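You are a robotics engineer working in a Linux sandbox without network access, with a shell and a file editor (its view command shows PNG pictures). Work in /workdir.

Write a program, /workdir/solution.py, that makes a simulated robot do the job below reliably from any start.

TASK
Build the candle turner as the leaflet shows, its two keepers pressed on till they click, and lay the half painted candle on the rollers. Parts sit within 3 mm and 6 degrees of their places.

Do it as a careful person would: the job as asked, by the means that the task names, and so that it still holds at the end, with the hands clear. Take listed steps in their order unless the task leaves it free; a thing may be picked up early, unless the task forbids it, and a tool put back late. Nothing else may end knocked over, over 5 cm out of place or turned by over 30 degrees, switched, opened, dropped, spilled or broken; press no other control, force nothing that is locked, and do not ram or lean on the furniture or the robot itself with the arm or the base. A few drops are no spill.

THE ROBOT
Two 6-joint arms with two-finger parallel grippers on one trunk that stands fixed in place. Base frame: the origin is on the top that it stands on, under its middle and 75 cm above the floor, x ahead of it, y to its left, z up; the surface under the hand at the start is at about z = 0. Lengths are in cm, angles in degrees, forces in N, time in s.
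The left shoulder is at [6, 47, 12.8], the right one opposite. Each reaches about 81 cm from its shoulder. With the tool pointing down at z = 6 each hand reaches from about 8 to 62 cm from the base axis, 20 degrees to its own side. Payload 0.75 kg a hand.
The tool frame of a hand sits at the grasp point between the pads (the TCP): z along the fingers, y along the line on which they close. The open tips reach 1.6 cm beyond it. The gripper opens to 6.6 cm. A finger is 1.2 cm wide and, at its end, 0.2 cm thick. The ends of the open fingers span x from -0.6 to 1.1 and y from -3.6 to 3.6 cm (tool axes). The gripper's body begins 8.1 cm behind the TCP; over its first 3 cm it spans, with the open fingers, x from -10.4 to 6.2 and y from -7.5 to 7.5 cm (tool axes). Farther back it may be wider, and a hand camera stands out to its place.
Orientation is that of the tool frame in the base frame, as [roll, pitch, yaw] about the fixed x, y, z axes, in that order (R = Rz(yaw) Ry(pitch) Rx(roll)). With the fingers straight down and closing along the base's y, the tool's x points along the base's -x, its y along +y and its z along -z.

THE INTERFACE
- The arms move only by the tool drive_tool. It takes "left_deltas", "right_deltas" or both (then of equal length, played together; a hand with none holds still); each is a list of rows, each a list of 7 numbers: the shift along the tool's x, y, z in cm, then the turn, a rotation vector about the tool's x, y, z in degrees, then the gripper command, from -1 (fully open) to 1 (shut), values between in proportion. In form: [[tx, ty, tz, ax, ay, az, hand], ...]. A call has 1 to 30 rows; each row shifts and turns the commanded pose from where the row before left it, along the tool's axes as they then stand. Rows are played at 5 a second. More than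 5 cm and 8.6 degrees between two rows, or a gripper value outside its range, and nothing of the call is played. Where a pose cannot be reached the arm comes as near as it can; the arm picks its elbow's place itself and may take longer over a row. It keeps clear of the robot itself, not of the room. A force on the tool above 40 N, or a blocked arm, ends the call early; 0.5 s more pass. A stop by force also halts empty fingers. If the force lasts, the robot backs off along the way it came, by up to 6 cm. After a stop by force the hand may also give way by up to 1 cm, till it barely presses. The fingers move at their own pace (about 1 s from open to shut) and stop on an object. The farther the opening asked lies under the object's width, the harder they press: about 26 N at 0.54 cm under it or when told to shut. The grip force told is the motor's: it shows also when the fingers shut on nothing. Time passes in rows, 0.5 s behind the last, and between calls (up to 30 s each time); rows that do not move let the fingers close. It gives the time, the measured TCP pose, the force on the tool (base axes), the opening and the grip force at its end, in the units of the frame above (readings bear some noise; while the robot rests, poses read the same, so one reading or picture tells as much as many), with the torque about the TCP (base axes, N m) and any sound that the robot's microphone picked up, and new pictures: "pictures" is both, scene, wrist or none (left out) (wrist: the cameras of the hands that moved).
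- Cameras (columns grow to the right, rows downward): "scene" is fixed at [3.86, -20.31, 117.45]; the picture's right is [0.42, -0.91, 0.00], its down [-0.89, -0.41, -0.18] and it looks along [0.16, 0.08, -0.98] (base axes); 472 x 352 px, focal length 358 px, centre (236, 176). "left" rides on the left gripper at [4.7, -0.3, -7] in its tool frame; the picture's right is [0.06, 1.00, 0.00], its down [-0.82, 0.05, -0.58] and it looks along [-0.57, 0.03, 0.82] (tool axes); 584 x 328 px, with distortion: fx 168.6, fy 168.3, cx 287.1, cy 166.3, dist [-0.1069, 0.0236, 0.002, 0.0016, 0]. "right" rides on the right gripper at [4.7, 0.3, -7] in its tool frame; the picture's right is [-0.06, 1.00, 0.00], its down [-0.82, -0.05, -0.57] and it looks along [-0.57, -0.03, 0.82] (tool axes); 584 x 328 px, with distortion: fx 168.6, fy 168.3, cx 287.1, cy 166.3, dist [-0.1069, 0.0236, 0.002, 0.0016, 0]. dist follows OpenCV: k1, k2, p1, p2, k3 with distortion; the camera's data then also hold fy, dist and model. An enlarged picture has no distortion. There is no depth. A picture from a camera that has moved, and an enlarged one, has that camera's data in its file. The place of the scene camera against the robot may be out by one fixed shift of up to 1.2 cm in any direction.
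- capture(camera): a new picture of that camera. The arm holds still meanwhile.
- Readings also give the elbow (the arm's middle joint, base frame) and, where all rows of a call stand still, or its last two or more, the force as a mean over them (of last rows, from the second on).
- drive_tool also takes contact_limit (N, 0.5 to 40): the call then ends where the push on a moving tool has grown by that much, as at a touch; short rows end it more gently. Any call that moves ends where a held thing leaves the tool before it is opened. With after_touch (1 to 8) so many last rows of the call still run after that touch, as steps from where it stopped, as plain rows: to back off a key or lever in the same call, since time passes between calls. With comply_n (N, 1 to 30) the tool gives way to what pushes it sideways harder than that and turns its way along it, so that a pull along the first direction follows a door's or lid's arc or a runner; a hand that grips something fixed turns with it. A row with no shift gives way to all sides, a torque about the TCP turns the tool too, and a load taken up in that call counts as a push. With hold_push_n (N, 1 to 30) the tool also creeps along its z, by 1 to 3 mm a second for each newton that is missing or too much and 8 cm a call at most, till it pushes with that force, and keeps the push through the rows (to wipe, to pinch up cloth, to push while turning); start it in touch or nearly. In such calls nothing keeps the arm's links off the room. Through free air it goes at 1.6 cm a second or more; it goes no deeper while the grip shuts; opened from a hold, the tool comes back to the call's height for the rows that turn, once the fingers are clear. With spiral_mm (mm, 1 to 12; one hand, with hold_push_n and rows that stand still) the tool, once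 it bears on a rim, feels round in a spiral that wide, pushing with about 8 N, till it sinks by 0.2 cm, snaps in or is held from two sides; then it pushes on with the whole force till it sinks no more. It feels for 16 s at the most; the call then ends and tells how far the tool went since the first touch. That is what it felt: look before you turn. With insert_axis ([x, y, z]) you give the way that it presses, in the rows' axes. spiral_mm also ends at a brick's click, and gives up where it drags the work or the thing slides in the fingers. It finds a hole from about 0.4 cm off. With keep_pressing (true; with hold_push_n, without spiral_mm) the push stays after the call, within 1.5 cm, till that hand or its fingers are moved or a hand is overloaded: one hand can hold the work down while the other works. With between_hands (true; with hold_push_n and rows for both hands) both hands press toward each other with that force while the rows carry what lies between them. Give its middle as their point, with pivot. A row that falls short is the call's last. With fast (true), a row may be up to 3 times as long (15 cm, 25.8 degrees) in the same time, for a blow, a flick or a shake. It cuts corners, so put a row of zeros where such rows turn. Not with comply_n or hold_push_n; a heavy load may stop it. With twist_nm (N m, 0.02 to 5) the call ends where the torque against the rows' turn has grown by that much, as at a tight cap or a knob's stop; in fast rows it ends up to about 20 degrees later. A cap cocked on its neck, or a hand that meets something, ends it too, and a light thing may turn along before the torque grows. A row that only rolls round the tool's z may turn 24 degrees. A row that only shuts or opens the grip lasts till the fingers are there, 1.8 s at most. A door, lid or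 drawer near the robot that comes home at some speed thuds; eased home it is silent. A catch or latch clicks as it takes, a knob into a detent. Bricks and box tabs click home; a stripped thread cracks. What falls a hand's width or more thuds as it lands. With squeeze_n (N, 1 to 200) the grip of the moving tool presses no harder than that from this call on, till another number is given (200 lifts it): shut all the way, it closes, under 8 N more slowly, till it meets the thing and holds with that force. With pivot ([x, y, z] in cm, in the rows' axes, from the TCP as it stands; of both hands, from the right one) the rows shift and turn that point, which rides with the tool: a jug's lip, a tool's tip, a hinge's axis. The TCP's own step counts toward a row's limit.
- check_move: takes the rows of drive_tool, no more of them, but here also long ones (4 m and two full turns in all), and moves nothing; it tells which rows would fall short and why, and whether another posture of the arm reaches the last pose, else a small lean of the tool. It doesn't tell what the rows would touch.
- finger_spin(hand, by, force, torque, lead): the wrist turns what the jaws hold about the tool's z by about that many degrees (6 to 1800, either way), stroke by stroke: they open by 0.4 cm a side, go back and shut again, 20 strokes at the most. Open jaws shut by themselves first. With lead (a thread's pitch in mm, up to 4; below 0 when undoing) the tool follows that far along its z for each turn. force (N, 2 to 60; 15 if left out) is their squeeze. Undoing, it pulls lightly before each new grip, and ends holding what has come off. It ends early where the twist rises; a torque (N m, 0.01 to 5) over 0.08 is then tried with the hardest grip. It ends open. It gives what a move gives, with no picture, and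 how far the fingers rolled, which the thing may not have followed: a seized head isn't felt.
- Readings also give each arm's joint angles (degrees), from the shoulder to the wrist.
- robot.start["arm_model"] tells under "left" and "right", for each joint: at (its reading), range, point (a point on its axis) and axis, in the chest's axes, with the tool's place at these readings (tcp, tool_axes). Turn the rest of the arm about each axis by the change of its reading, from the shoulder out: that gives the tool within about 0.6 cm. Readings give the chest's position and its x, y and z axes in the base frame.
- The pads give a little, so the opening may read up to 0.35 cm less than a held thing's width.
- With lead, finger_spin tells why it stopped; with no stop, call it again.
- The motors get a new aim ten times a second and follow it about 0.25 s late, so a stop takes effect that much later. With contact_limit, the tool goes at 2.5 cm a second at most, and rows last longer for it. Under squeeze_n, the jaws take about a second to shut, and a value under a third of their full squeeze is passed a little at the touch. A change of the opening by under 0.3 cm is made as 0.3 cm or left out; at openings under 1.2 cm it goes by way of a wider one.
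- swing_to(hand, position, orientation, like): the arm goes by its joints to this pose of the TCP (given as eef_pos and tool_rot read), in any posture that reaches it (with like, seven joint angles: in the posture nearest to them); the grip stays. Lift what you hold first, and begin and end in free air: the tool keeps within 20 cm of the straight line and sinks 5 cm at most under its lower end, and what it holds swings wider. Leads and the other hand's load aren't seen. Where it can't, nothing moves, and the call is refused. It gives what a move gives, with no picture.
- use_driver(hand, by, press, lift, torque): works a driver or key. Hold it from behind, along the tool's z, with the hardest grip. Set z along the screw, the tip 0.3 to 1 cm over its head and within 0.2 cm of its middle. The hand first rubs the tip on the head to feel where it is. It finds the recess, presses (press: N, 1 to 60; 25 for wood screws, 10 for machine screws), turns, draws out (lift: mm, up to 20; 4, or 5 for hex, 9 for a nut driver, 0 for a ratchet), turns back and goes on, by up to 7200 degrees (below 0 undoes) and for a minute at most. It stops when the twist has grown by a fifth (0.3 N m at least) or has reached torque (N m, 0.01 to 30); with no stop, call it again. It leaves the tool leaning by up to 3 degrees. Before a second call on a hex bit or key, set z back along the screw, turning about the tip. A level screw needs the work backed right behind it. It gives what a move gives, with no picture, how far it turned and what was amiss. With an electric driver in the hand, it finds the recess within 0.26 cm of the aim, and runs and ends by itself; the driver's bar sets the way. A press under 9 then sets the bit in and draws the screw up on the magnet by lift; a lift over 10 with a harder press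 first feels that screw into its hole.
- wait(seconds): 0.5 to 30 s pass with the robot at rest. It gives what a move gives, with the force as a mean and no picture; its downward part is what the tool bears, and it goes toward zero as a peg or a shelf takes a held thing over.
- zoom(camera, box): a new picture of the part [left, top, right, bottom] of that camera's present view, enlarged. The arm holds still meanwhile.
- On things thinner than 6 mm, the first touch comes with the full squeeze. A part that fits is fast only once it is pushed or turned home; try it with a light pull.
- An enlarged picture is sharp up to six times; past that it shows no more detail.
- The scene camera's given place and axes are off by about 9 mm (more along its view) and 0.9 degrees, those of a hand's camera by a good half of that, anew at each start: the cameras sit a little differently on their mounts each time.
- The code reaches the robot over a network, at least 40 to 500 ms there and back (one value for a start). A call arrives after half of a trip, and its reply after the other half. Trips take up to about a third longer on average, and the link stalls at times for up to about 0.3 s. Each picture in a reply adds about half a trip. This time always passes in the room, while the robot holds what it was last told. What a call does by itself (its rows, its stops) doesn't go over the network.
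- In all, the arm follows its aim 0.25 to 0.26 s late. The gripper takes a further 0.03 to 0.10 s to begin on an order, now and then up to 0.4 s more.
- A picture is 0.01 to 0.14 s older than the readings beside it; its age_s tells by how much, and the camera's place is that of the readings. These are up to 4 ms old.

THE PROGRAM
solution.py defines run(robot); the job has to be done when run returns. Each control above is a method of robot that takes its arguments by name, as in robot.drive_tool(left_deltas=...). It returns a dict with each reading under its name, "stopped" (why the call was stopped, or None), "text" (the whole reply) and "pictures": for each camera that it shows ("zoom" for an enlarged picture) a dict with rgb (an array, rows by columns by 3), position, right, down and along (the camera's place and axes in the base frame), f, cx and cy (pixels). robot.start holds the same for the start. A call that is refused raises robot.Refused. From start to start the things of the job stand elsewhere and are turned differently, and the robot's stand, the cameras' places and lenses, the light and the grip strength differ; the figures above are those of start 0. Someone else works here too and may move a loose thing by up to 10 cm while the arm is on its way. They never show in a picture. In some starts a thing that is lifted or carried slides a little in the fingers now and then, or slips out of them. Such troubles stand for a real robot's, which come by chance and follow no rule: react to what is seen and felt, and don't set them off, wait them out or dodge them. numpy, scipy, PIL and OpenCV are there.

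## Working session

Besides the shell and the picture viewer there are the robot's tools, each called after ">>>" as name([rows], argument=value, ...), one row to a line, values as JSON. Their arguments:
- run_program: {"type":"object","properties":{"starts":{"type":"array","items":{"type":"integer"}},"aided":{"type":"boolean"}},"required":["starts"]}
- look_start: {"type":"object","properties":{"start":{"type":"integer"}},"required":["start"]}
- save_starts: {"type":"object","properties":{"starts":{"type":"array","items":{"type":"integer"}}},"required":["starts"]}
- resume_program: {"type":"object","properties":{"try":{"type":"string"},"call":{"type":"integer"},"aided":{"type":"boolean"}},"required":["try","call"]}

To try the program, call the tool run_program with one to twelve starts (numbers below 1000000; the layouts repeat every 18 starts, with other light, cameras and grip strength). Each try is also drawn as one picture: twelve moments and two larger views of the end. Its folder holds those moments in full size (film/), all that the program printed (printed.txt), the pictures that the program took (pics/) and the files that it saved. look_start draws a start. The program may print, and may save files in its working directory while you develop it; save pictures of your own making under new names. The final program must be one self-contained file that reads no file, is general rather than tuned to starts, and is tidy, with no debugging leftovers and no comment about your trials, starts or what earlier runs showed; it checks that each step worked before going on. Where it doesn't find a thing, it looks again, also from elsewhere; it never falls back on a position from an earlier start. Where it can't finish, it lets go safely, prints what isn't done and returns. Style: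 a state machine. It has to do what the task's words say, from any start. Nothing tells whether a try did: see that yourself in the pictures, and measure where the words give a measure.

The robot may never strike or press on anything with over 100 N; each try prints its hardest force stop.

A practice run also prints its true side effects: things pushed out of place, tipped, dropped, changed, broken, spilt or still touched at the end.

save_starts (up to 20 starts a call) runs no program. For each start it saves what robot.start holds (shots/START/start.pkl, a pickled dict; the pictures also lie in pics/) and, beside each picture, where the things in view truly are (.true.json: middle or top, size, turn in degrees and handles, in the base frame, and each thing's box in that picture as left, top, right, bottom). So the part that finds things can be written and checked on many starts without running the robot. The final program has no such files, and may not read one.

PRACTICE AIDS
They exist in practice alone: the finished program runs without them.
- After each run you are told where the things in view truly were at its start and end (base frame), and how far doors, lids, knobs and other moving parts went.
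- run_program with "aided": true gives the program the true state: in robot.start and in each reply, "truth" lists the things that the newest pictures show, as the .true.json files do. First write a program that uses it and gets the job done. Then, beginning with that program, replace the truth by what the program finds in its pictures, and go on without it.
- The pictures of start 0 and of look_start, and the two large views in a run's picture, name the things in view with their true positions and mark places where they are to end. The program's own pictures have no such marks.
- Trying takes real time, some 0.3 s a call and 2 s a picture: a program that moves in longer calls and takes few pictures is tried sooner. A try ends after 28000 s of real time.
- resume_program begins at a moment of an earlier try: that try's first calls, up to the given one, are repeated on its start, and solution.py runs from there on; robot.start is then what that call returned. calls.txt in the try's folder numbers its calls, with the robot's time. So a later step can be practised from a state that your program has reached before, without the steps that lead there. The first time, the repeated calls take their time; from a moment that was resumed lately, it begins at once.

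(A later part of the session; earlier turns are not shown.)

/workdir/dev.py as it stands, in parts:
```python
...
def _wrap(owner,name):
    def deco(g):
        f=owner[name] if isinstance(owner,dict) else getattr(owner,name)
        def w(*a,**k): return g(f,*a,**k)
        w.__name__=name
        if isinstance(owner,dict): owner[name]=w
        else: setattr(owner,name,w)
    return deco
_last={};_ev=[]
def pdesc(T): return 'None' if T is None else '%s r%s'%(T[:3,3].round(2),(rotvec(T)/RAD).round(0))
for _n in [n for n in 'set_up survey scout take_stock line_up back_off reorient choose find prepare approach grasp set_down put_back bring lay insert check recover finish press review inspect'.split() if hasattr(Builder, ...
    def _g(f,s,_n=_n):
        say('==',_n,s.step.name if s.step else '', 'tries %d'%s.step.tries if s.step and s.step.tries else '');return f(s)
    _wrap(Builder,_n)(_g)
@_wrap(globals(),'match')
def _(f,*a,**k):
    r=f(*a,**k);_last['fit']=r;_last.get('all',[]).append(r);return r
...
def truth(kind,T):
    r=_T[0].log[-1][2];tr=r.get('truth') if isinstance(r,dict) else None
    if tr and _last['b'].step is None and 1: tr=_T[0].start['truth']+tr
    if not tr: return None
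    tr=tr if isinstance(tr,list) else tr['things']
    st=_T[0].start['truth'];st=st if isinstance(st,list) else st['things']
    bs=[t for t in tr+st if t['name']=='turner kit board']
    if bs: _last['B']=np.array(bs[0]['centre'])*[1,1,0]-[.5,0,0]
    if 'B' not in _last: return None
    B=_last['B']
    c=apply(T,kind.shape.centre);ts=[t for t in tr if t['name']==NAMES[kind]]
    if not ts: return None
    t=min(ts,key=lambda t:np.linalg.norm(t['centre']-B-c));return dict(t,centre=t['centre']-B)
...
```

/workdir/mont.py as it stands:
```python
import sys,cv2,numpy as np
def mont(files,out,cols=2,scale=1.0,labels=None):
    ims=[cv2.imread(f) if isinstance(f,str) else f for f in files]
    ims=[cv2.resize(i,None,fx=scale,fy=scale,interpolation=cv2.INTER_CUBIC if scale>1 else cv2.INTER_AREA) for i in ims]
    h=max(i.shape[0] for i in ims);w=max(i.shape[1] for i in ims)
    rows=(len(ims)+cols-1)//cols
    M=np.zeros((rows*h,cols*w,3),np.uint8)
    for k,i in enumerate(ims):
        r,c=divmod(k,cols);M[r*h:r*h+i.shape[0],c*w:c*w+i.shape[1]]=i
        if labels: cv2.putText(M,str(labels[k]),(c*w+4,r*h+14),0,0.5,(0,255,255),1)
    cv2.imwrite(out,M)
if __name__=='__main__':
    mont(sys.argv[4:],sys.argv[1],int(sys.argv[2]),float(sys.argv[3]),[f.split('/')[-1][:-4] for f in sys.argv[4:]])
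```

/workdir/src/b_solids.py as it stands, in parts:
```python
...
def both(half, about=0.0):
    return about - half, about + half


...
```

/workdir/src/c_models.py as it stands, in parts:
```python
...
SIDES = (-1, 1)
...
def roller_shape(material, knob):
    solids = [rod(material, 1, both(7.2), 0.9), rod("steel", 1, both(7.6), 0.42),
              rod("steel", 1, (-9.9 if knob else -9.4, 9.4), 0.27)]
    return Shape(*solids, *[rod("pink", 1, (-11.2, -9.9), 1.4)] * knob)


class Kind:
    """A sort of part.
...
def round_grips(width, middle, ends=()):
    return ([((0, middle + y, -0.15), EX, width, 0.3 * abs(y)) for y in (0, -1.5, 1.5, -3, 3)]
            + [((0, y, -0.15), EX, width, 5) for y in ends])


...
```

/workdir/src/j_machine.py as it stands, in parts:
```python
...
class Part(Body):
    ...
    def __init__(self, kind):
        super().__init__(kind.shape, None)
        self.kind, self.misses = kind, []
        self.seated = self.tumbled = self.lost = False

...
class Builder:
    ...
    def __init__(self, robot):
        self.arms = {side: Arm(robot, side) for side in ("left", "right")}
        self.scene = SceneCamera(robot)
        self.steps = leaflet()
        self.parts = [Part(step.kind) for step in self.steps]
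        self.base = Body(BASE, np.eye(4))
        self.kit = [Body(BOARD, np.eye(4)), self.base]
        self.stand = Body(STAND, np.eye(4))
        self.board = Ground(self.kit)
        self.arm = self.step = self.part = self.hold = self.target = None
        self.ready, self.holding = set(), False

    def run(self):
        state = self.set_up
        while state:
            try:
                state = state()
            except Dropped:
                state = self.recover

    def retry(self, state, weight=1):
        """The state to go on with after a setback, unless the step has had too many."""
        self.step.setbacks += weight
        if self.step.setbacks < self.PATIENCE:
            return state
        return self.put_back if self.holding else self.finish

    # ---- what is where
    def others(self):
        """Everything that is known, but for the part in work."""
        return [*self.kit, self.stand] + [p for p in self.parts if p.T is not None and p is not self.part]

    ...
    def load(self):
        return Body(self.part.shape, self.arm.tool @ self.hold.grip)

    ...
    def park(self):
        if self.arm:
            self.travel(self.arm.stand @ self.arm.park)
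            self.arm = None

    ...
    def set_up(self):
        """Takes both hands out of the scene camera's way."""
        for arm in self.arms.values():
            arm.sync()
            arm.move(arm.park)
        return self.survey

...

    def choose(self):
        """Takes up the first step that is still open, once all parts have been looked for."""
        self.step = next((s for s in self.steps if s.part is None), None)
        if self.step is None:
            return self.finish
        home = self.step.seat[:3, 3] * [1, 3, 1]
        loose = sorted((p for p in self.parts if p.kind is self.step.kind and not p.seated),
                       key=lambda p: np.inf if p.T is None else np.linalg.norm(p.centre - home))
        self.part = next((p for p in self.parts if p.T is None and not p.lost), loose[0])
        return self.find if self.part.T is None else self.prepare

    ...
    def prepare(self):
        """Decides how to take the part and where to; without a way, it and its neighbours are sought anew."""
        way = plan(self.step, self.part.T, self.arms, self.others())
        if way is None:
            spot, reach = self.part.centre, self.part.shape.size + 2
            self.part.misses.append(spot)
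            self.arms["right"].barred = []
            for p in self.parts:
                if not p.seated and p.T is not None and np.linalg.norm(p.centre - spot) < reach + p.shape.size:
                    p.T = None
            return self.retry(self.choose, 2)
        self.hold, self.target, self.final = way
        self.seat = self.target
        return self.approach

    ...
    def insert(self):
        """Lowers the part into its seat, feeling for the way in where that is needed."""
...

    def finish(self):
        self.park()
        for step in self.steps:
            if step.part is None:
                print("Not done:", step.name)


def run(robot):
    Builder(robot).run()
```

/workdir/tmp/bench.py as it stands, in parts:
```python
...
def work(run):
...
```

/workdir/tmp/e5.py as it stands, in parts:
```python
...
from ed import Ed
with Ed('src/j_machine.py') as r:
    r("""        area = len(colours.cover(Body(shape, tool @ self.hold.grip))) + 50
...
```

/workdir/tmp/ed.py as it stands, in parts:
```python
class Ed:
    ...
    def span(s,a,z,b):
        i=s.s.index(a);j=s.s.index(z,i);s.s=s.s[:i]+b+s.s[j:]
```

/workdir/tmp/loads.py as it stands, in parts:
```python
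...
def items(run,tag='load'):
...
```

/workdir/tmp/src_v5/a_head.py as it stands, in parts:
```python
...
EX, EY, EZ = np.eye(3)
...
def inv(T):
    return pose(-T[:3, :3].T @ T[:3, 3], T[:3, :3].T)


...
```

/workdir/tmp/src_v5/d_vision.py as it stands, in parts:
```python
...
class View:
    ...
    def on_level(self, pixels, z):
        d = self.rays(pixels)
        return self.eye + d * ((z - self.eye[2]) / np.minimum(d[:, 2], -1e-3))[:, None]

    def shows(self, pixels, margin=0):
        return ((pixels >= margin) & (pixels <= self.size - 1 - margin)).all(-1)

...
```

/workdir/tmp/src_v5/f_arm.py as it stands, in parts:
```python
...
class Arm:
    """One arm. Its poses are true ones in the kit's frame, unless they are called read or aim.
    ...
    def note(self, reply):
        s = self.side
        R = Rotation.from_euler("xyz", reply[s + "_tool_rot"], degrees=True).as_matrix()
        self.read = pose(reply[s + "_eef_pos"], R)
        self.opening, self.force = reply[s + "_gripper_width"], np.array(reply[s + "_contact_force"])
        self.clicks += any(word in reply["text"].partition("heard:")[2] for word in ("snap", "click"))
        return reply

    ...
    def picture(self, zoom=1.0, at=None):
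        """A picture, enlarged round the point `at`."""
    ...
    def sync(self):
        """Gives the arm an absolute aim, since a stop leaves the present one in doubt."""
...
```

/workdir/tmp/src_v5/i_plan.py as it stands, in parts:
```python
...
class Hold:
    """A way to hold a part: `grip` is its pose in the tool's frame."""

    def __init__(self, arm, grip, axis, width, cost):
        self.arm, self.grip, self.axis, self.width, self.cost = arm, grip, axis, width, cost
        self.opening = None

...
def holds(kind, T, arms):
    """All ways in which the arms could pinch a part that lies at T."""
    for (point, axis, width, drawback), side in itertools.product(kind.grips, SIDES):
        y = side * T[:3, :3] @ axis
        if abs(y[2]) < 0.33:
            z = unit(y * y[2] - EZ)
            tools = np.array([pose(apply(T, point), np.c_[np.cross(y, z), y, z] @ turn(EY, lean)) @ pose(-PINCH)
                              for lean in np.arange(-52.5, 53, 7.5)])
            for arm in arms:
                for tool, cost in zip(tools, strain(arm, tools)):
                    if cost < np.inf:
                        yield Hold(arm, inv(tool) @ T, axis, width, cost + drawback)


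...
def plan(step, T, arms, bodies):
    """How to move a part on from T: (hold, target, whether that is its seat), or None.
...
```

```bash
cd /workdir && cat > tmp/e1.py <<'EOF'
import sys; sys.path.insert(0,'tmp')
from ed import Ed
with Ed('src/b_solids.py') as r:
    r(".astype(int) | 1\n", ".astype(int)\n")
with Ed('src/c_models.py') as r:
    r("    beds: where the board's holders take it.\n","    beds: where the board's holders take it. axle: points under a thin axle that may bear it.\n")
    r("spin=None, twin=False, beds=()):","spin=None, twin=False, beds=(), axle=()):")
    r('''        self.hull = np.r_[self.points[k], shape.corners[::3]]
''','''        self.hull = np.r_[self.points[k], shape.corners[::3]]
        self.points, self.normals = np.vstack([self.points, *axle]), np.vstack([self.normals, *[-EZ] * len(axle)])
''')
    r('''PLAIN_ROLLER = Kind(roller_shape("grey", False), round_grips(1.8, 0, both(5.5)), [(EZ, 0)], spin=EY, twin=True,
                    beds=[(-4, 24, 3)])
''','''AXLE = [(0, y * s, -0.27) for y in (8.1, 8.5, 8.9) for s in SIDES]
PLAIN_ROLLER = Kind(roller_shape("grey", False), round_grips(1.8, 0, both(5.5)), [(EZ, 0)], spin=EY, twin=True,
                    beds=[(-4, 24, 3)], axle=AXLE)
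''')
    r("beds=[(-10, 24.5, 3)])","beds=[(-10, 24.5, 3)], axle=AXLE)")
EOF
python3 tmp/e1.py; grep -n "kind.materials\|\.normals\b" src/[c-j]*.py | cut -c1-150; ./tr.sh 032_start148 "survey" 14 | cut -c1-150; cat src/g_scene.py
```

```text
src/c_models.py:77:        self.points, self.normals, self.materials = shape.surface(0.5)
src/c_models.py:79:        self.marks = self.points[k], self.normals[k], self.materials[k]
src/c_models.py:81:        self.points, self.normals = np.vstack([self.points, *axle]), np.vstack([self.normals, *[-EZ] * len(axle)])
src/h_search.py:37:        points = apply(T, kind.points[kind.normals @ T[2, :3] < -0.65])
src/h_search.py:86:        odds = self.odds[np.unique(kind.materials)].max(0)
src/h_search.py:103:                under = kind.points[kind.normals @ up < -0.85] @ R.T
 4 9 == survey 
 8 9 == scout 
 9 14 move r [31.9 -14.2 34.1] [-0.09 -0.17 0.07] [-0. -0. -0.1] w6.60 [-6. -9. -8.]
 11 14 == take_stock 
 11 14 search drive roller 0.00 None 
 11 14 search plain roller 0.00 None 
 11 14 search hand rest 0.00 None 
 11 14 search half painted candle 0.00 None 
 11 14 search end post 0.00 None 
 11 14 search end post 0.00 None 
 11 14 search axle keeper 0.00 None 
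 11 14 search axle keeper 0.00 None 
 11 14 search lacquer pot 0.00 None 
 11 14 == choose 
 11 14 == find right post 
# ----------------------------------------------------------------------------- the scene camera


def balance(view, bodies):
    """Sets the view's colour cast from the blue mat, where enough of that shows."""
    pixels, _ = pixel_grid(view, 16)
    on_mat = trace(bodies + view.riders, view.eye, view.rays(pixels))[2] == MATERIAL["mat"]
    tone = tones(view.colours(pixels[on_mat])) - TONE[MATERIAL["mat"]]
    tone = tone[(np.abs(tone) < [0.5, 0.13, 0.11]).all(1)]
    if len(tone) > 30:
        view.cast = 0.8 * np.median(tone[:, 1:], axis=0)
    return view.cast


def find_board(view):
    """The kit's pose in the view's frame, roughly: where a board would cover the most blue."""
    x, y = np.meshgrid(np.arange(-10, 90, 0.5), np.arange(-85, 85, 0.5), indexing="ij")
    pixels = view.project(np.stack([x, y, np.full_like(x, BOARD_TOP)], -1).reshape(-1, 3))[0]
    tone = tones(view.colours(pixels))
    blue = (np.abs(tone - TONE[MATERIAL["mat"]]) < [0.6, 0.13, 0.11]).all(1)
    bare = (tone[:, 1] > 0.12) & (tone[:, 2] > 0.15)
    vote = ((blue - 1.0 * bare) * view.shows(pixels)).reshape(x.shape).astype(np.float32)
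    best = (-np.inf, None)
    for yaw in range(-20, 21, 2):
        stamp = np.zeros((171, 171), np.float32)
        cv2.fillConvexPoly(stamp, np.int32(np.round(cv2.boxPoints(((85, 85), (152, 68), -yaw)))), 1.0)
        score = cv2.filter2D(vote, -1, stamp, borderType=cv2.BORDER_CONSTANT)
        i = np.unravel_index(score.argmax(), score.shape)
        if score[i] > best[0]:
            best = (score[i], pose((x[i], y[i], 0), turn(EZ, yaw)) @ pose((-np.mean(BOARD_X), 0, 0)))
    return best[1]


class SceneCamera:
    """The fixed camera; T is its pose in the kit's frame once that is found."""

    def __init__(self, robot):
        self.robot = robot
        self.frame = View(robot.start["pictures"]["scene"])
        self.given, self.cast = self.frame.T.copy(), np.zeros(2)

    def picture(self, zoom=1.0, at=(0, 0, 0)):
        half = self.frame.size / zoom / 2
        middle = np.clip(self.frame.project(at)[0][0], half, self.frame.size - half)
        box = [int(round(v)) for v in (*(middle - half), *(middle + half))]
        view = View(self.robot.zoom(camera="scene", box=box)["pictures"]["zoom"], self.frame.T)
        view.cast = self.cast
        return view

    def zoom_for(self, width, at):
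        """The enlargement at which the picture's height spans `width` round a point."""
        far = np.linalg.norm(self.frame.eye - at)
        return float(np.clip(self.frame.size[1] * far / self.frame.f / width, 1, 6))

    def find_kit(self, kit):
        """Finds the kit's pose in the robot's frame, or None, and the camera's own in the kit's."""
        self.frame.T = self.given
        view = self.picture()
        self.frame.T = view.T = inv(find_board(view)) @ self.given
        self.cast = balance(view, kit)
        fit = match([view], kit, [], [1.5, 1.5, 0.5, 0.5 * RAD, 0.5 * RAD, 2 * RAD], np.zeros(3), True)
        self.frame.T = inv(fit.move) @ view.T
        views = [self.picture(self.zoom_for(42, p), p) for p in np.array([[0, y, 1] for y in (-22, 0, 22)])]
        fit = match(views, kit, [], [0.5, 0.5, 0.5, 0.5 * RAD, 0.5 * RAD, RAD], np.zeros(3), True, (10, 6, 4))
        self.frame.T = inv(fit.move) @ self.frame.T
        self.frame.sure = fit.found > 0.3
        if not self.frame.sure:
            return None
        T = self.given @ inv(self.frame.T)
        return pose(T[:3, 3] * [1, 1, 0], turn(EZ, rotvec(T)[2] / RAD))
```

```bash
cd /workdir && python3 mont.py tmp/v.png 2 1.3 $(ls runs/032_start148/pics/*_zoom.png | head -4)
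```

```text
(no output)
```

View /workdir/tmp/v.png

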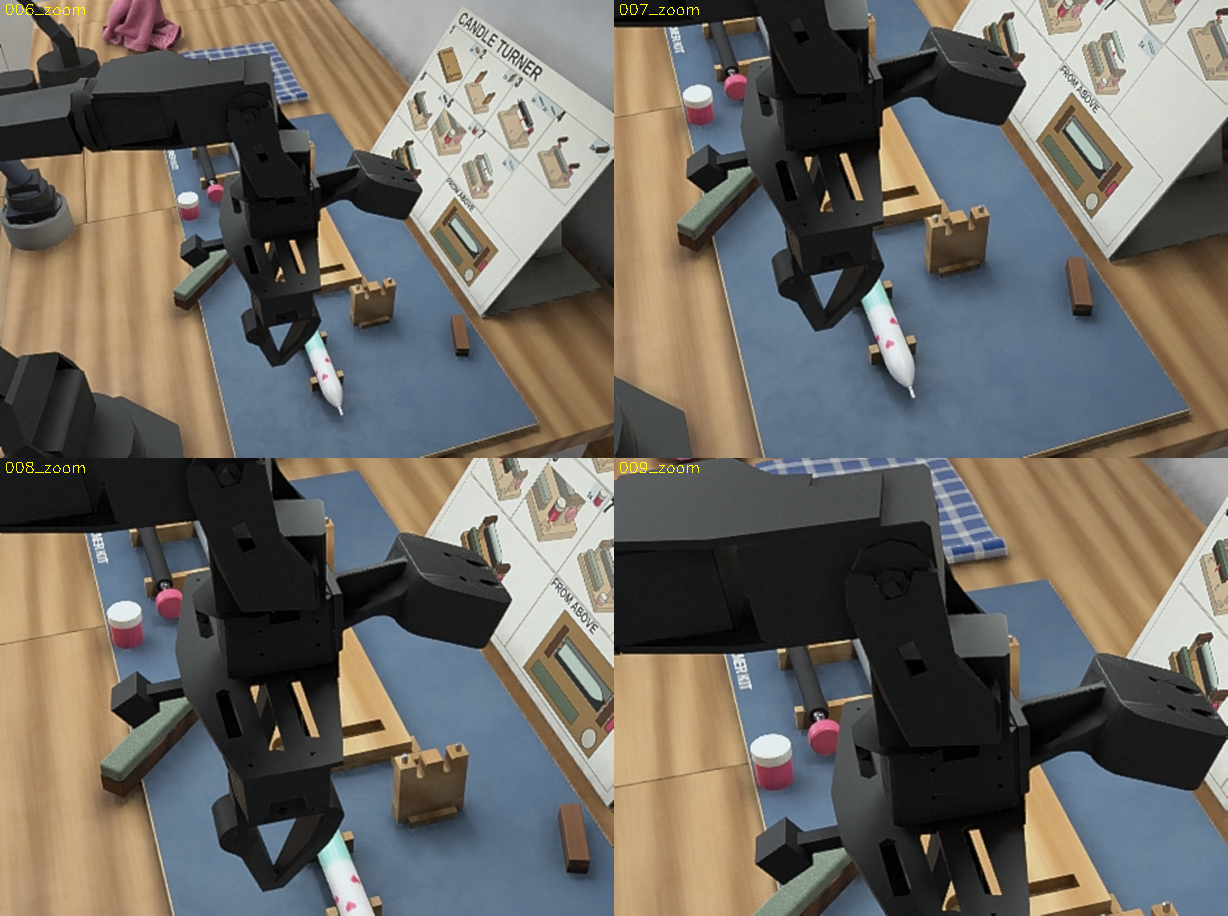

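```bash
cd /workdir && cat src/d_vision.py src/e_kin.py; awk 'length>120{print FILENAME": "FNR": "length}' src/*.py; ./build.sh; python3 -m pyflakes solution.py 2>&1 | head
```

```text
# ----------------------------------------------------------------------------- pictures

SLACK = 2.0  # how much wider a colour may stray next to a line than on a plain face


def camera_pose(picture):
    u, _, vt = np.linalg.svd(np.c_[picture["right"], picture["down"], picture["along"]])
    return pose(picture["position"], u @ vt)


class View:
    """A picture without distortion; T is the camera's pose (x right, y down, z along).

    The robot's limbs and a hand's load may hide things; they are kept in the camera's frame.
    The pose is `sure` once the kit has borne it out, and `astray` if the kit clearly doesn't.
    """

    def __init__(self, picture, T=None):
        rgb = np.asarray(picture["rgb"], np.uint8)
        self.f, self.c = picture["f"], np.array([picture["cx"], picture["cy"]]) - 0.5
        self.T = camera_pose(picture) if T is None else T
        if picture.get("dist") is not None:
            K = np.array([[self.f, 0, self.c[0]], [0, picture.get("fy", self.f), self.c[1]], [0, 0, 1]])
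            rgb = cv2.undistort(rgb, K, np.array(picture["dist"], float), None,
                                np.array([[self.f, 0, self.c[0]], [0, self.f, self.c[1]], [0, 0, 1]]))
        self.rgb = rgb
        self.size = np.array(rgb.shape[1::-1])
        self.smooth = cv2.GaussianBlur(rgb.astype(np.float32), (0, 0), 0.8)
        self.cast, self.limbs, self.load = np.zeros(2), [], []
        self.sure = self.astray = False

    @property
    def eye(self):
        return self.T[:3, 3]

    @property
    def riders(self):
        return [Body(b.shape, self.T @ b.T) for b in self.limbs + self.load]

    def project(self, points):
        p = (np.atleast_2d(points) - self.eye) @ self.T[:3, :3]
        z = np.maximum(p[:, 2], 1e-3)
        return self.c + self.f * p[:, :2] / z[:, None], p[:, 2]

    def rays(self, pixels):
        d = np.c_[(np.atleast_2d(pixels) - self.c) / self.f, np.ones(len(np.atleast_2d(pixels)))]
        return (d / np.linalg.norm(d, axis=1)[:, None]) @ self.T[:3, :3].T

    def on_level(self, pixels, z):
        d = self.rays(pixels)
        return self.eye + d * ((z - self.eye[2]) / np.minimum(d[:, 2], -1e-3))[:, None]

    def shows(self, pixels, margin=0):
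        return ((pixels >= margin) & (pixels <= self.size - 1 - margin)).all(-1)

    def colours(self, pixels):
        flat = pixels.reshape(-1, 2).astype(np.float32)
        pad = -len(flat) % 512
        grid = np.r_[flat, np.zeros((pad, 2), np.float32)].reshape(-1, 512, 2)
        out = cv2.remap(self.smooth, grid, None, cv2.INTER_LINEAR, borderMode=cv2.BORDER_REPLICATE)
        return out.reshape(-1, 3)[:len(flat)].reshape(*pixels.shape[:-1], 3)

    def likeness(self, tone, material, slack=1.0):
        """From 0 to 1: how well tones suit materials."""
        usual = RAMP[material, (tone[..., 0] * 100).astype(int)]
        hue = ((tone[..., 1:] - self.cast - usual[..., 1:]) ** 2).sum(-1) / SPREAD[material] ** 2
        return (1 + (hue + usual[..., 0] ** 2) / (6 * slack ** 2)) ** -3.0


class Outline:
    """Points on the lines that some bodies should show in a view, and what lies on both sides."""

    def __init__(self, view, targets, others=(), spacing=5.0, limit=900):
        self.view = view
        bodies = list(targets) + [b for b in others if not any(b is t for t in targets)] + view.riders
        a, b, owner = [], [], []
        for i, body in enumerate(targets):
            eye = apply(inv(body.T), view.eye)
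            for s in body.shape.solids:
                if s.lines:
                    start, end = s.edges(eye)
                    a.append(apply(body.T, start))
                    b.append(apply(body.T, end))
                    owner.append(np.tile([i, s.radii is not None], (len(start), 1)))
        a, b, owner = np.concatenate(a), np.concatenate(b), np.concatenate(owner)
        length = np.linalg.norm(b - a, axis=1)
        way = (b - a) / (length[:, None] + 1e-9)
        nearest = a + way * np.clip(((view.eye - a) * way).sum(1), 0, length)[:, None]
        pixels = length * view.f / np.maximum(np.linalg.norm(nearest - view.eye, axis=1), 3)
        count = np.floor(np.minimum(pixels / spacing, 150) + np.arange(len(a)) * 0.618 % 1).astype(int)
        line = np.repeat(np.arange(len(a)), count)
        part = (np.arange(len(line)) - np.repeat(np.cumsum(count) - count, count) + 0.5) / count[line]
        points = a[line] + (b - a)[line] * part[:, None]
        uv, z = view.project(points)
        along = view.project(points + 0.02 * way[line])[0] - uv
        stretch = np.linalg.norm(along, axis=1)
        k = np.flatnonzero((z > 2) & view.shows(uv, 3) & (stretch > 0.002 * view.f / np.maximum(z, 1)))
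        k = k[np.linspace(0, len(k) - 1, min(len(k), 4 * limit)).astype(int)]
        points, uv, line = points[k], uv[k], line[k]
        across = along[k][:, ::-1] * [1, -1] / stretch[k, None]
        far = np.linalg.norm(points - view.eye, axis=1)
        n = len(k)
        rays = view.rays(np.r_[uv - 1.6 * across, uv + 1.6 * across])
        rays, depth, which, material, normal, hollow = (
            v.reshape(2, n, *v.shape[1:]) for v in (rays, *trace(bodies, view.eye, rays)))
        slack = 0.08 + 7 * far / view.f
        step = np.abs(np.minimum(depth[0], 1e3) - np.minimum(depth[1], 1e3)) > 2 * slack
        own, curved = which == owner[line, 0], owner[line, 1] == 1
        slack = slack / np.where(own & curved, np.clip(2 * np.abs((normal * rays).sum(-1)), 0.3, 1), 1)
        mine = own & (np.abs(depth - far) < slack)
        crease = (normal[0] * normal[1]).sum(1) < 0.75
        differ = material[0] != material[1]
        k = np.flatnonzero(mine.any(0) & (depth > far - slack).all(0) & (differ | step | crease))
        k = k[np.linspace(0, len(k) - 1, min(len(k), limit)).astype(int)]
        self.points, self.uv, self.across = points[k], uv[k], across[k]
        self.material, self.line = material[:, k], line[k]
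        light = 0.55 * np.maximum(normal[:, k, 2], 0) - 0.45 * hollow[:, k]
        self.shade = light[1] - light[0]
        self.plain = ~differ[k]

    def __len__(self):
        return len(self.points)

    def strength(self, before, after, slope):
        """How well a change from the tones before to those after passes for each point's line."""
        m = self.material.reshape(2, -1, *[1] * (before.ndim - 2))
        change = after - before
        fit = np.sqrt(self.view.likeness(before, m[0], SLACK) * self.view.likeness(after, m[1], SLACK))
        known = (m[0] > 0) & (m[1] > 0)
        expected = (TONE[m[1]] - TONE[m[0]]) * [0.5, 1, 1]
        expected[..., 0] += 0.5 * self.shade.reshape(m[0].shape)
        change = change * [0.5, 1, 1]
        size = np.linalg.norm(expected, axis=-1)
        agree = (change * expected).sum(-1) / (np.linalg.norm(change, axis=-1) * size + 1e-6)
        sure = known * np.clip(size / 0.2, 0, 1)
        return fit * (1 - sure * 0.85 * np.clip(0.6 - agree, 0, 1)) * slope / (slope + 0.035)

    def candidates(self, reach):
        """Pixels (n, 4, 2) on each point's normal where its line may be, and their weights."""
        t = np.arange(-reach - 3, reach + 4.0)
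        line = self.uv[:, None] + t[:, None] * self.across[:, None]
        side = self.across[:, None, ::-1] * [1.5, -1.5]
        rgb = sum(self.view.colours(line + k * side) for k in (-1, 0, 1)) / 3
        tone = tones(rgb)
        level = np.linalg.norm(rgb[:, 2:] - rgb[:, :-2], axis=-1)[:, 1:-1]
        slope = np.linalg.norm((tone[:, 4:-2] - tone[:, 2:-4]) * [0.7, 1, 1], axis=-1) / 2
        left, middle, right = level[:, :-2], level[:, 1:-1], level[:, 2:]
        peak = (middle >= left) & (middle > right) & self.view.shows(line[:, 3:-3], 2)
        weight = self.strength(tone[:, :-6] * 0.5 + tone[:, 1:-5] * 0.5,
                               tone[:, 6:] * 0.5 + tone[:, 5:-1] * 0.5, slope) * peak
        at = t[3:-3] + np.clip(0.5 * (left - right) / np.minimum(left - 2 * middle + right, -1e-6), -0.5, 0.5)
        best = np.argsort(-weight, axis=1)[:, :4]
        at, weight = np.take_along_axis(at, best, 1), np.take_along_axis(weight, best, 1)
        return self.uv[:, None] + at[..., None] * self.across[:, None], weight

    def best_shift(self, reach):
        """The shift in pixels, within reach, that lays the outline best on the picture."""
        step = max(1.0, reach / 14)
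        g = np.arange(-reach, reach + step / 2, step)
        shifts = np.stack(np.meshgrid(g, g), -1).reshape(-1, 2)
        at = self.uv[:, None] + shifts
        w = self.across[:, None] * max(2.0, 0.9 * step)
        before, after = tones(self.view.colours(at - w)), tones(self.view.colours(at + w))
        slope = np.linalg.norm((after - before) * [0.7, 1, 1], axis=-1) / 6
        score = (self.strength(before, after, slope) * self.view.shows(at)).mean(0)
        return shifts[np.argmax(score * (1 - 0.1 * (shifts ** 2).sum(1) / reach ** 2))]


def pixel_grid(view, step):
    u, v = np.meshgrid(np.arange(step / 2, view.size[0], step), np.arange(step / 2, view.size[1], step))
    return np.c_[u.ravel(), v.ravel()], u.shape


def rough_move(view, bodies, doubt):
    """The move about the eye that lays the bodies' blue and wooden faces best on the picture."""
    rays = view.rays(pixel_grid(view, 14)[0])
    depth, _, material, _, _ = trace(bodies, view.eye, rays)
    blue = material == MATERIAL["mat"]
    k = blue | np.isin(material, [MATERIAL["wood"], MATERIAL["table"]])
    points, sign = rays[k] * depth[k, None], 2.0 * blue[k] - 1
    tone = tones(view.smooth)
    vote = view.likeness(tone, MATERIAL["mat"], SLACK) - view.likeness(tone, MATERIAL["wood"], SLACK)
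    vote = np.pad(cv2.GaussianBlur(vote, (0, 0), 3), 1)
    dice, mean, spread = np.random.default_rng(0), np.zeros(6), 3 * doubt
    for count in (1500, 500, 400, 400, 400, 400, 400):
        moves = dice.multivariate_normal(mean, spread, count)
        moved = points @ Rotation.from_rotvec(moves[:, 3:]).as_matrix().transpose(0, 2, 1) + moves[:, None, :3]
        pixels = view.project(moved.reshape(-1, 3) + view.eye)[0]
        u, v = np.clip(pixels + 1.5, 0, view.size + 1).astype(int).T
        votes = vote[v, u].reshape(count, -1)
        score = votes @ sign / (np.abs(votes).sum(1) + 0.05 * len(sign) + 1)
        best = moves[np.argsort(-score + 0.002 * (moves @ np.linalg.inv(doubt) * moves).sum(1))[:40]]
        mean, spread = best.mean(0), 1.3 * np.cov(best.T)
    return mean


class Fit:
    """The outcome of matching: the move, its covariance, and the share of lines found."""

    def __init__(self, move, covariance, found, count):
        self.move, self.covariance, self.found, self.count = move, covariance, found, count
        self.merit = found


def prefer(fits, margin):
    """The best of the fits, where each has to beat those before it by a margin."""
    best = fits[0]
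    for fit in fits[1:]:
        if fit.merit > best.merit + margin:
            best = fit
    return best


def match(views, targets, others, doubt, pivot, cameras=False, reach=(14, 7, 4), guess=None):
    """Finds the rigid move about pivot that lays the targets' lines on the pictures.

    doubt is the move's covariance, or its six standard deviations. Nothing is changed:
    with `cameras`, the views are thought to be off, and the inverse of the move corrects them.
    """
    doubt = np.asarray(doubt, float)
    prior = np.linalg.inv(np.diag(doubt ** 2) if doubt.ndim == 1 else doubt)
    state = np.zeros(6) if guess is None else guess
    for r in reach:
        move = nudged(np.eye(4), state, pivot)
        moved = [Body(b.shape, move @ b.T) for b in targets]
        rest = [Body(b.shape, move @ b.T) if cameras else b for b in others if not any(b is t for t in targets)]
        lines = [o for o in (Outline(v, moved, rest) for v in views) if len(o) > 3]
        if not lines:
            return Fit(move, np.linalg.inv(prior), 0.0, 0)
        if r > 20:
            seen = [(o, o.uv[:, None] + o.best_shift(r), np.full((len(o), 1), 0.3))
                    for o in (Outline(o.view, moved, rest, limit=160) for o in lines)]
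        else:
            seen = [(o, *o.candidates(r)) for o in lines]
        start = [apply(inv(move), o.points) for o, _, _ in seen]
        for width in np.geomspace(0.6 * r, max(1.0, 0.2 * r), 6) * (3 if r > 20 else 1):
            move = nudged(np.eye(4), state, pivot)
            H, g, found, total, count = prior.copy(), -prior @ state, 0.0, 0.0, 0.0
            for (o, pixels, weight), points in zip(seen, start):
                view, points = o.view, apply(move, points)
                uv, z = view.project(points)
                miss = ((pixels - uv[:, None]) * o.across[:, None]).sum(-1)
                weight = weight / (1 + (miss / width) ** 2) ** 2
                k, best = np.arange(len(uv)), weight.argmax(1)
                miss, weight = miss[k, best], weight[k, best]
                pull = np.c_[o.across, -((uv - view.c) * o.across).sum(1) / view.f] * (view.f / z)[:, None]
                pull = pull @ view.T[:3, :3].T
                J = np.c_[pull, np.cross(points - pivot - state[:3], pull)]
                crowd = 1 + np.bincount(o.line)[o.line] / 6
                w = np.minimum(2 * weight, 1) / crowd / (0.5 + (0.02 * view.f / z) ** 2)
                H += J.T @ (J * w[:, None])
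                g += J.T @ (w * miss)
                clear = np.where(o.plain, 0.4, 1.0)
                share = clear / crowd ** 0.75
                found += (share * np.minimum(weight / 0.15, 1) * (np.abs(miss) < 1.5 + 0.05 * view.f / z)).sum()
                total, count = total + share.sum(), count + clear.sum()
            state = state + np.linalg.solve(H, g)
    return Fit(nudged(np.eye(4), state, pivot), np.linalg.inv(H), found / total, count)


# ----------------------------------------------------------------------------- kinematics


def rot_y(a):
    c, s = np.cos(a), np.sin(a)
    return np.array([[c, 0, s], [0, 1, 0], [-s, 0, c]])


def rot_z(a):
    c, s = np.cos(a), np.sin(a)
    return np.array([[c, -s, 0], [s, c, 0], [0, 0, 1]])


class Linkage:
    """One arm's six joints (radians): waist, shoulder, elbow, forearm roll, wrist, tool roll."""

    def __init__(self, model, chest):
        points = np.array(model["point"], float) + chest
        self.shoulder = points[1]
        self.upper = np.linalg.norm(points[3] - points[1])
        self.fore = np.linalg.norm(points[5] - points[3])
        self.hand = np.linalg.norm(np.array(model["tcp"]) + chest - points[5])
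        rise = points[3] - points[1]
        ahead = np.cross(model["axis"][1], EZ)
        self.crank = np.arctan2(rise @ ahead, rise[2]) - model["at"][1] * RAD
        self.range = np.delete(np.array(model["range"], float), 2, 0) * RAD

    def chain(self, q):
        """The tool's pose, and each joint's axis and a point on it."""
        waist = rot_z(q[0])
        elbow = self.shoulder + waist @ rot_y(q[1] + self.crank)[:, 2] * self.upper
        fore = waist @ rot_y(q[1] + q[2]) @ rot_z(q[3])
        wrist = elbow + fore[:, 2] * self.fore
        R = fore @ rot_y(q[4]) @ rot_z(q[5])
        axes = np.array([EZ, waist[:, 1], waist[:, 1], fore[:, 2], fore[:, 1], R[:, 2]])
        points = np.array([self.shoulder, self.shoulder, elbow, wrist, wrist, wrist])
        return pose(wrist + R[:, 2] * self.hand, R), axes, points

    def tool(self, q):
        return self.chain(q)[0]

    def joints(self, T):
        """The joints for one pose or many, with the elbow up and the wrist bent down."""
        d = T[..., :3, 3] - T[..., :3, 2] * self.hand - self.shoulder
        x, y, z = np.moveaxis(d, -1, 0)
        a, b = self.upper, self.fore
        bend = np.arccos(np.clip(((d * d).sum(-1) - a * a - b * b) / (2 * a * b), -1, 1))
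        lean = np.arctan2(np.hypot(x, y), z) - np.arctan2(b * np.sin(bend), a + b * np.cos(bend))
        waist = np.arctan2(y, x)
        c, s, cp, sp = np.cos(waist), np.sin(waist), np.cos(lean + bend), np.sin(lean + bend)
        fore = np.stack([np.stack(v, -1) for v in ((c * cp, s * cp, -sp), (-s, c, 0 * c), (c * sp, s * sp, cp))], -2)
        W = fore @ T[..., :3, :3]
        return np.stack([waist, lean - self.crank, bend + self.crank, np.arctan2(W[..., 1, 2], W[..., 0, 2]),
                         np.arccos(np.clip(W[..., 2, 2], -1, 1)), np.arctan2(W[..., 2, 1], -W[..., 2, 0])], -1)

    def margin(self, T):
        """Degrees by which poses stay clear of the joints' ends and of stretched postures."""
        q = self.joints(T)
        low = np.maximum(self.range[:, 0], [-np.pi, -np.pi, self.crank + 15 * RAD, -115 * RAD, 10 * RAD, -np.pi])
        high = np.minimum(self.range[:, 1], [np.pi, np.pi, np.pi, 115 * RAD, np.pi, np.pi])
        return np.minimum(q - low, high - q).min(-1) / RAD
python3.13: No module named pyflakes
```

```bash
cd /workdir && grep -l "REFUSED" runs/0[23]*/trace.txt | wc -l; grep -h "REFUSED" runs/0[23]*/trace.txt | cut -c10-170 | sort | uniq -c | sort -rn | head; grep -l Traceback runs/0[23]*/trace.txt; grep -h "   ! " runs/0[23]*/trace.txt | cut -c10- | sed 's/[-0-9.]\+/N/g' | cut -c1-150 | sort | uniq -c | sort -rn | head -20
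python3 - <<'EOF'
import ast,re,collections
s=open('/workdir/solution.py').read();t=ast.parse(s)
words=collections.Counter(re.findall(r'[A-Za-z_]\w*',re.sub(r'""".*?"""|#.*','',s,flags=re.S*0) ))
defs=set()
for n in ast.walk(t):
    if isinstance(n,(ast.FunctionDef,ast.ClassDef)): defs.add(n.name)
    if isinstance(n,ast.Name) and isinstance(n.ctx,ast.Store): defs.add(n.id)
    if isinstance(n,ast.Attribute) and isinstance(n.ctx,ast.Store): defs.add(n.attr)
loads=set(n.id for n in ast.walk(t) if isinstance(n,ast.Name) and isinstance(n.ctx,ast.Load))|set(n.attr for n in ast.walk(t) if isinstance(n,ast.Attribute) and isinstance(n.ctx,ast.Load))
print('never loaded',sorted(defs-loads))
astore=set(n.attr for n in ast.walk(t) if isinstance(n,ast.Attribute) and isinstance(n.ctx,ast.Store));aload=set(n.attr for n in ast.walk(t) if isinstance(n,ast.Attribute) and isinstance(n.ctx,ast.Load))
print('attr never read',astore-aload)
for f in ast.walk(t):
    if isinstance(f,ast.FunctionDef):
        st={n.id for n in ast.walk(f) if isinstance(n,ast.Name) and isinstance(n.ctx,ast.Store)}|{a.arg for a in f.args.args}
        ld={n.id for n in ast.walk(f) if isinstance(n,ast.Name) and isinstance(n.ctx,ast.Load)}
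        if st-ld-{'_','self'}: print(f.name,st-ld-{'_','self'})
EOF
```

```text
0
    239    ! every row is in reach
    150    ! heard: snap
    142    ! right hand would fall short: row N, N, N, N, N, N, N, N, N, N (row N: the arm would meet the other arm; short by N cm and N degrees; no clear pos
     63    ! right hand would fall short: row N, N, N, N, N, N, N (row N: the arm would meet the robot's body; short by N cm and N degrees; no clear posture r
     43    ! right hand would fall short: row N, N, N, N, N, N, N, N, N, N, N (row N: the arm would meet the other arm; short by N cm and N degrees; no clear 
     36    ! the right tool went since the first touch: [N, N, N]
     13    ! heard: thud
     12    ! right hand would fall short: row N, N, N, N, N, N (row N: the arm would meet the robot's body; short by N cm and N degrees; no clear posture reac
     12    ! right hand would fall short: row N, N, N, N (row N: the arm would meet the robot's body; short by N cm and N degrees; no clear posture reaches th
     11    ! stopped in row N (right hand): the held thing left the tool; the commanded pose is now the measured one
      7    ! the right tool went since the first touch: [N, N, N] | stopped in row N (right hand): it sank and bears again, or is held from two sides; the com
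      5    ! right hand would fall short: row N, N, N, N, N (row N: the arm would meet the robot's body; short by N cm and N degrees; no clear posture reaches
      5    ! right hand would fall short: row N (row N: the arm would meet the robot's body; short by N cm and N degrees; another posture of the arm reaches t
      4    ! right hand would fall short: row N, N, N, N, N, N, N, N, N, N (row N: the arm would meet the other arm; short by N cm and N degrees; another post
      4    ! right hand out of reach, approached as far as the arm can: row N (row N: the arm would meet the robot's body; short by N cm and N degrees)
      2    ! right hand would fall short: row N, N (row N: the arm would meet the robot's body; short by N cm and N degrees; no clear posture reaches the last
      2    ! left hand out of reach, approached as far as the arm can: row N (row N: joint N at its end (N is at the shoulder); short by N cm and N degrees)
      1    ! right hand would fall short: row N, N, N, N, N, N, N, N, N, N, N, N (row N: the arm would meet the other arm; short by N cm and N degrees; no cle
      1    ! right hand would fall short: row N, N, N (row N: the arm would meet the robot's body; short by N cm and N degrees; no clear posture reaches the l
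      1    ! right hand would fall short: row N, N, N (row N: the arm would meet the robot's body; short by N cm and N degrees; another posture of the arm rea
never loaded ['_', '__len__', 'on_level']
attr never read {'force', 'rgb', 'axis'}
```

```bash
cd /workdir && grep -c "meet the other arm" runs/0[23]*/trace.txt | grep -v ":0"; grep -c "left hand out of reach\|right hand out of reach" runs/0[23]*/trace.txt | grep -v ":0"; f=$(grep -l "meet the other arm" runs/0[23]*/trace.txt | tail -1); grep -B6 -A2 -m1 "meet the other arm" $f | cut -c1-220;  grep -A6 "meet the other arm" $f | grep -v "would fall\| cal " | head -12 | cut -c1-200
```

```text
runs/021_start56/trace.txt:1
runs/023_start74/trace.txt:1
runs/023_start89/trace.txt:1
runs/024_start89/trace.txt:2
runs/025_start104/trace.txt:61
runs/025_start110/trace.txt:1
runs/027_start122/trace.txt:53
runs/030_start128/trace.txt:1
runs/031_start140/trace.txt:61
runs/031_start143/trace.txt:7
runs/032_start146/trace.txt:1
runs/022_start60/trace.txt:2
runs/022_start66/trace.txt:2
runs/024_start75/trace.txt:2
runs/026_start118/trace.txt:1
204  318   move l [-12.7  13.8   3.2] [ 0.06  0.02 -0.18] [0.2 0.1 0.2] w1.54 [-0.  2.  2.]
205  320   move l [-12.7  13.8   2.8] [ 0.06 -0.01  0.09] [-0.2  0.  -0. ] w1.54 [ 2. -3.  6.]
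206  322   grip w3.24 0.0
207  324   move l [-12.7  13.8   4.8] [ 0.   -0.   -0.04] [ 0.1 -0.1 -0.3] w3.24 [-0. -1. -6.]
208  325   move l [-12.7  13.9   7.2] [-0.03  0.04 -0.04] [0.1 0.2 0.1] w6.60 [-0. -1. -6.]
208  325 == prepare left keeper 
209  325    ! right hand would fall short: row 8, 9, 10, 11, 12, 13, 14, 15, 16, 17, 18 (row 8: the arm would meet the other arm; short by 6.7 cm and 13.0 degrees; no clear posture reaches the last pose from here; it doe
209  325   plan right [-12.94  13.99   0.9 ] r[  0.   0. -30.] tilt 8 w1.6 open 3.4 seat
209  325 == approach left keeper 
209  325   plan right [-12.94  13.99   0.9 ] r[  0.   0. -30.] tilt 8 w1.6 open 3.4 seat
209  325 == approach left keeper 
210  331   move l [-12.6  63.8  25. ] [-0.12  0.2  -0.02] [ 0.1 -0.1  0. ] w6.60 [6. 1. 4.]
211  336   move r [-12.6  13.6   9.9] [-0.14 -0.1  -0.18] [ 0.  -0.2  0.2] w6.60 [ -6. -12.  -2.]
212  336   refine 0.91 [-0.04 -0.09 -0.  ] [0.  0.  0.4] [-12.98  13.9    0.9 ] r[  0.   0. -30.]  ERR [-0.08 -0.   -0.  ] z[-0.  0.] tilt 0
```

```bash
cd /workdir && cat > tmp/e1.py <<'EOF'
import sys; sys.path.insert(0,'tmp')
from ed import Ed
with Ed('src/j_machine.py') as r:
    r('''        way = plan(self.step, self.part.T, self.arms, self.others())
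''','''        if self.arm is self.arms["left"]:
            self.park()
        way = plan(self.step, self.part.T, self.arms, self.others())
''')
    r('''        self.arm = self.step = self.part = self.hold = self.target = None
        self.ready, self.holding = set(), False
''','''        self.step = self.steps[0]
        self.arm = self.part = self.hold = self.target = self.seat = None
        self.ready, self.holding, self.final = set(), False, False
''')
    r('''        self.arms = {side: Arm(robot, side)''','''        self.robot = robot
        self.arms = {side: Arm(robot, side)''')
    r.span('''    def run(self):''','''    def retry(''','''    def run(self):
        state, refusals = self.set_up, 0
        while state and refusals < 4:
            try:
                state = state()
            except Dropped:
                state = self.recover
            except self.robot.Refused:
                refusals += 1
                state = self.retry(self.put_back if self.holding else self.set_up, 4)
        for step in self.steps:
            if step.part is None:
                print("Not done:", step.name)

''')
    r('''    def finish(self):
        self.park()
        for step in self.steps:
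            if step.part is None:
                print("Not done:", step.name)
''','''    def finish(self):
        """Takes the hand away from the work."""
        self.park()
''')
    r('''        """Takes both hands out of the scene camera's way."""
        for arm in self.arms.values():
''','''        """Takes both hands out of the scene camera's way."""
        self.park()
        for arm in self.arms.values():
''')
    r('''        self.step = next((s for s in self.steps if s.part is None), None)
        if self.step is None:
            return self.finish
''','''        if all(step.part for step in self.steps):
            return self.finish
        self.step = next(step for step in self.steps if step.part is None)
''')
with Ed('src/d_vision.py') as r:
    r.span("    def on_level(","    def shows(","")
    r("        self.rgb = rgb\n","")
with Ed('src/f_arm.py') as r:
    r('''        self.opening, self.force = reply[s + "_gripper_width"], np.array(reply[s + "_contact_force"])
''','''        self.opening = reply[s + "_gripper_width"]
''')
with Ed('src/i_plan.py') as r:
    r('''    def __init__(self, arm, grip, axis, width, cost):
        self.arm, self.grip, self.axis, self.width, self.cost = arm, grip, axis, width, cost
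''','''    def __init__(self, arm, grip, width, cost):
        self.arm, self.grip, self.width, self.cost = arm, grip, width, cost
''')
    r("Hold(arm, inv(tool) @ T, axis, width, cost + drawback)","Hold(arm, inv(tool) @ T, width, cost + drawback)")
with Ed('dev.py') as r:
    r("_last={};_ev=[]\n","""_last={};_ev=[]
@_wrap(View,'__init__')
def _(f,s,p,*a):
    f(s,p,*a);s.rgb=np.asarray(p['rgb'],np.uint8)
@_wrap(Arm,'note')
def _(f,s,r):
    s.force=np.array(r[s.side+'_contact_force']);return f(s,r)
""")
    r("if tr and _last['b'].step is None and 1:","if tr and _last['b'].hold is None:")
EOF
python3 tmp/e1.py; grep -n "dist" src/*.py | cut -c1-140; python3 - <<'EOF'
import pickle
s=pickle.load(open('/workdir/shots/0/start.pkl','rb'))
for k,p in s['pictures'].items(): print(k,[a for a in p],p.get('dist'))
EOF
```

```text
src/b_solids.py:145:    def distance(self, points):
src/b_solids.py:184:    return min(b.shape.distance(apply(inv(b.T), points)).min() for b in bodies)
src/d_vision.py:12:    """A picture without distortion; T is the camera's pose (x right, y down, z along).
src/d_vision.py:22:        if picture.get("dist") is not None:
src/d_vision.py:24:            rgb = cv2.undistort(rgb, K, np.array(picture["dist"], float), None,
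src/f_arm.py:169:        room = STAND.distance(apply(inv(self.stand) @ T, PALM)).min()
scene ['position', 'right', 'down', 'along', 'f', 'cx', 'cy', 'age_s', 'rgb'] None
right ['position', 'right', 'down', 'along', 'f', 'cx', 'cy', 'fy', 'dist', 'model', 'age_s', 'rgb'] [-0.1069  0.0236  0.002   0.0016  0.    ]
left ['position', 'right', 'down', 'along', 'f', 'cx', 'cy', 'fy', 'dist', 'model', 'age_s', 'rgb'] [-0.1069  0.0236  0.002   0.0016  0.    ]
```

```bash
cd /workdir && cat > tmp/e1.py <<'EOF'
import sys; sys.path.insert(0,'tmp')
from ed import Ed
with Ed('src/j_machine.py') as r:
    r('''                refusals += 1
                state = self.retry(self.put_back if self.holding else self.set_up, 4)
''','''                state, refusals = self.regroup, refusals + 1
''')
    r('''camera's way."""
        self.park()
''','''camera's way."""
''')
    r('''    def choose(self):''','''    def regroup(self):
        """After a refused call: gives the arm a fresh aim and gets its bearings again."""
        if self.arm is None:
            return self.set_up
        self.arm.sync()
        return self.reorient

    def choose(self):''')
with Ed('src/d_vision.py') as r:
    r.span('''        if picture.get("dist")''','''        self.size =''','')
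EOF
python3 tmp/e1.py; sed -i "s/'set_up survey scout/'regroup set_up survey scout/" dev.py; sed -n 10,30p src/d_vision.py; python3 - <<'EOF'
import pickle,glob
print({pickle.load(open(f,'rb'))['pictures']['scene'].get('dist') is None for f in glob.glob('/workdir/shots/*/start.pkl')})
EOF
OMP_NUM_THREADS=1 timeout 300 python3 replay.py runs/025_start100 60; tail -3 tmp/replay/trace.txt | cut -c1-150; ./build.sh dev
```

```text
class View:
    """A picture without distortion; T is the camera's pose (x right, y down, z along).

    The robot's limbs and a hand's load may hide things; they are kept in the camera's frame.
    The pose is `sure` once the kit has borne it out, and `astray` if the kit clearly doesn't.
    """

    def __init__(self, picture, T=None):
        rgb = np.asarray(picture["rgb"], np.uint8)
        self.f, self.c = picture["f"], np.array([picture["cx"], picture["cy"]]) - 0.5
        self.T = camera_pose(picture) if T is None else T
        self.size = np.array(rgb.shape[1::-1])
        self.smooth = cv2.GaussianBlur(rgb.astype(np.float32), (0, 0), 0.8)
        self.cast, self.limbs, self.load = np.zeros(2), [], []
        self.sure = self.astray = False

    @property
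    def eye(self):
        return self.T[:3, 3]

{True}
retries ['right post:bring']
ended call 60: drive_tool
 57   96   cal 0.88 427 [-0.    0.05  0.02] [0.  0.1 0. ] 
 58   99   move l [-8. 18. 14.] [ 0.01 -0.02  0.02] [-0.  -0.1 -0.1] w6.60 [  6. -12.  -0.]
 59   99   cal 0.83 388 [-0.02 -0.04 -0.04] [-0.   0.   0.1] 
```

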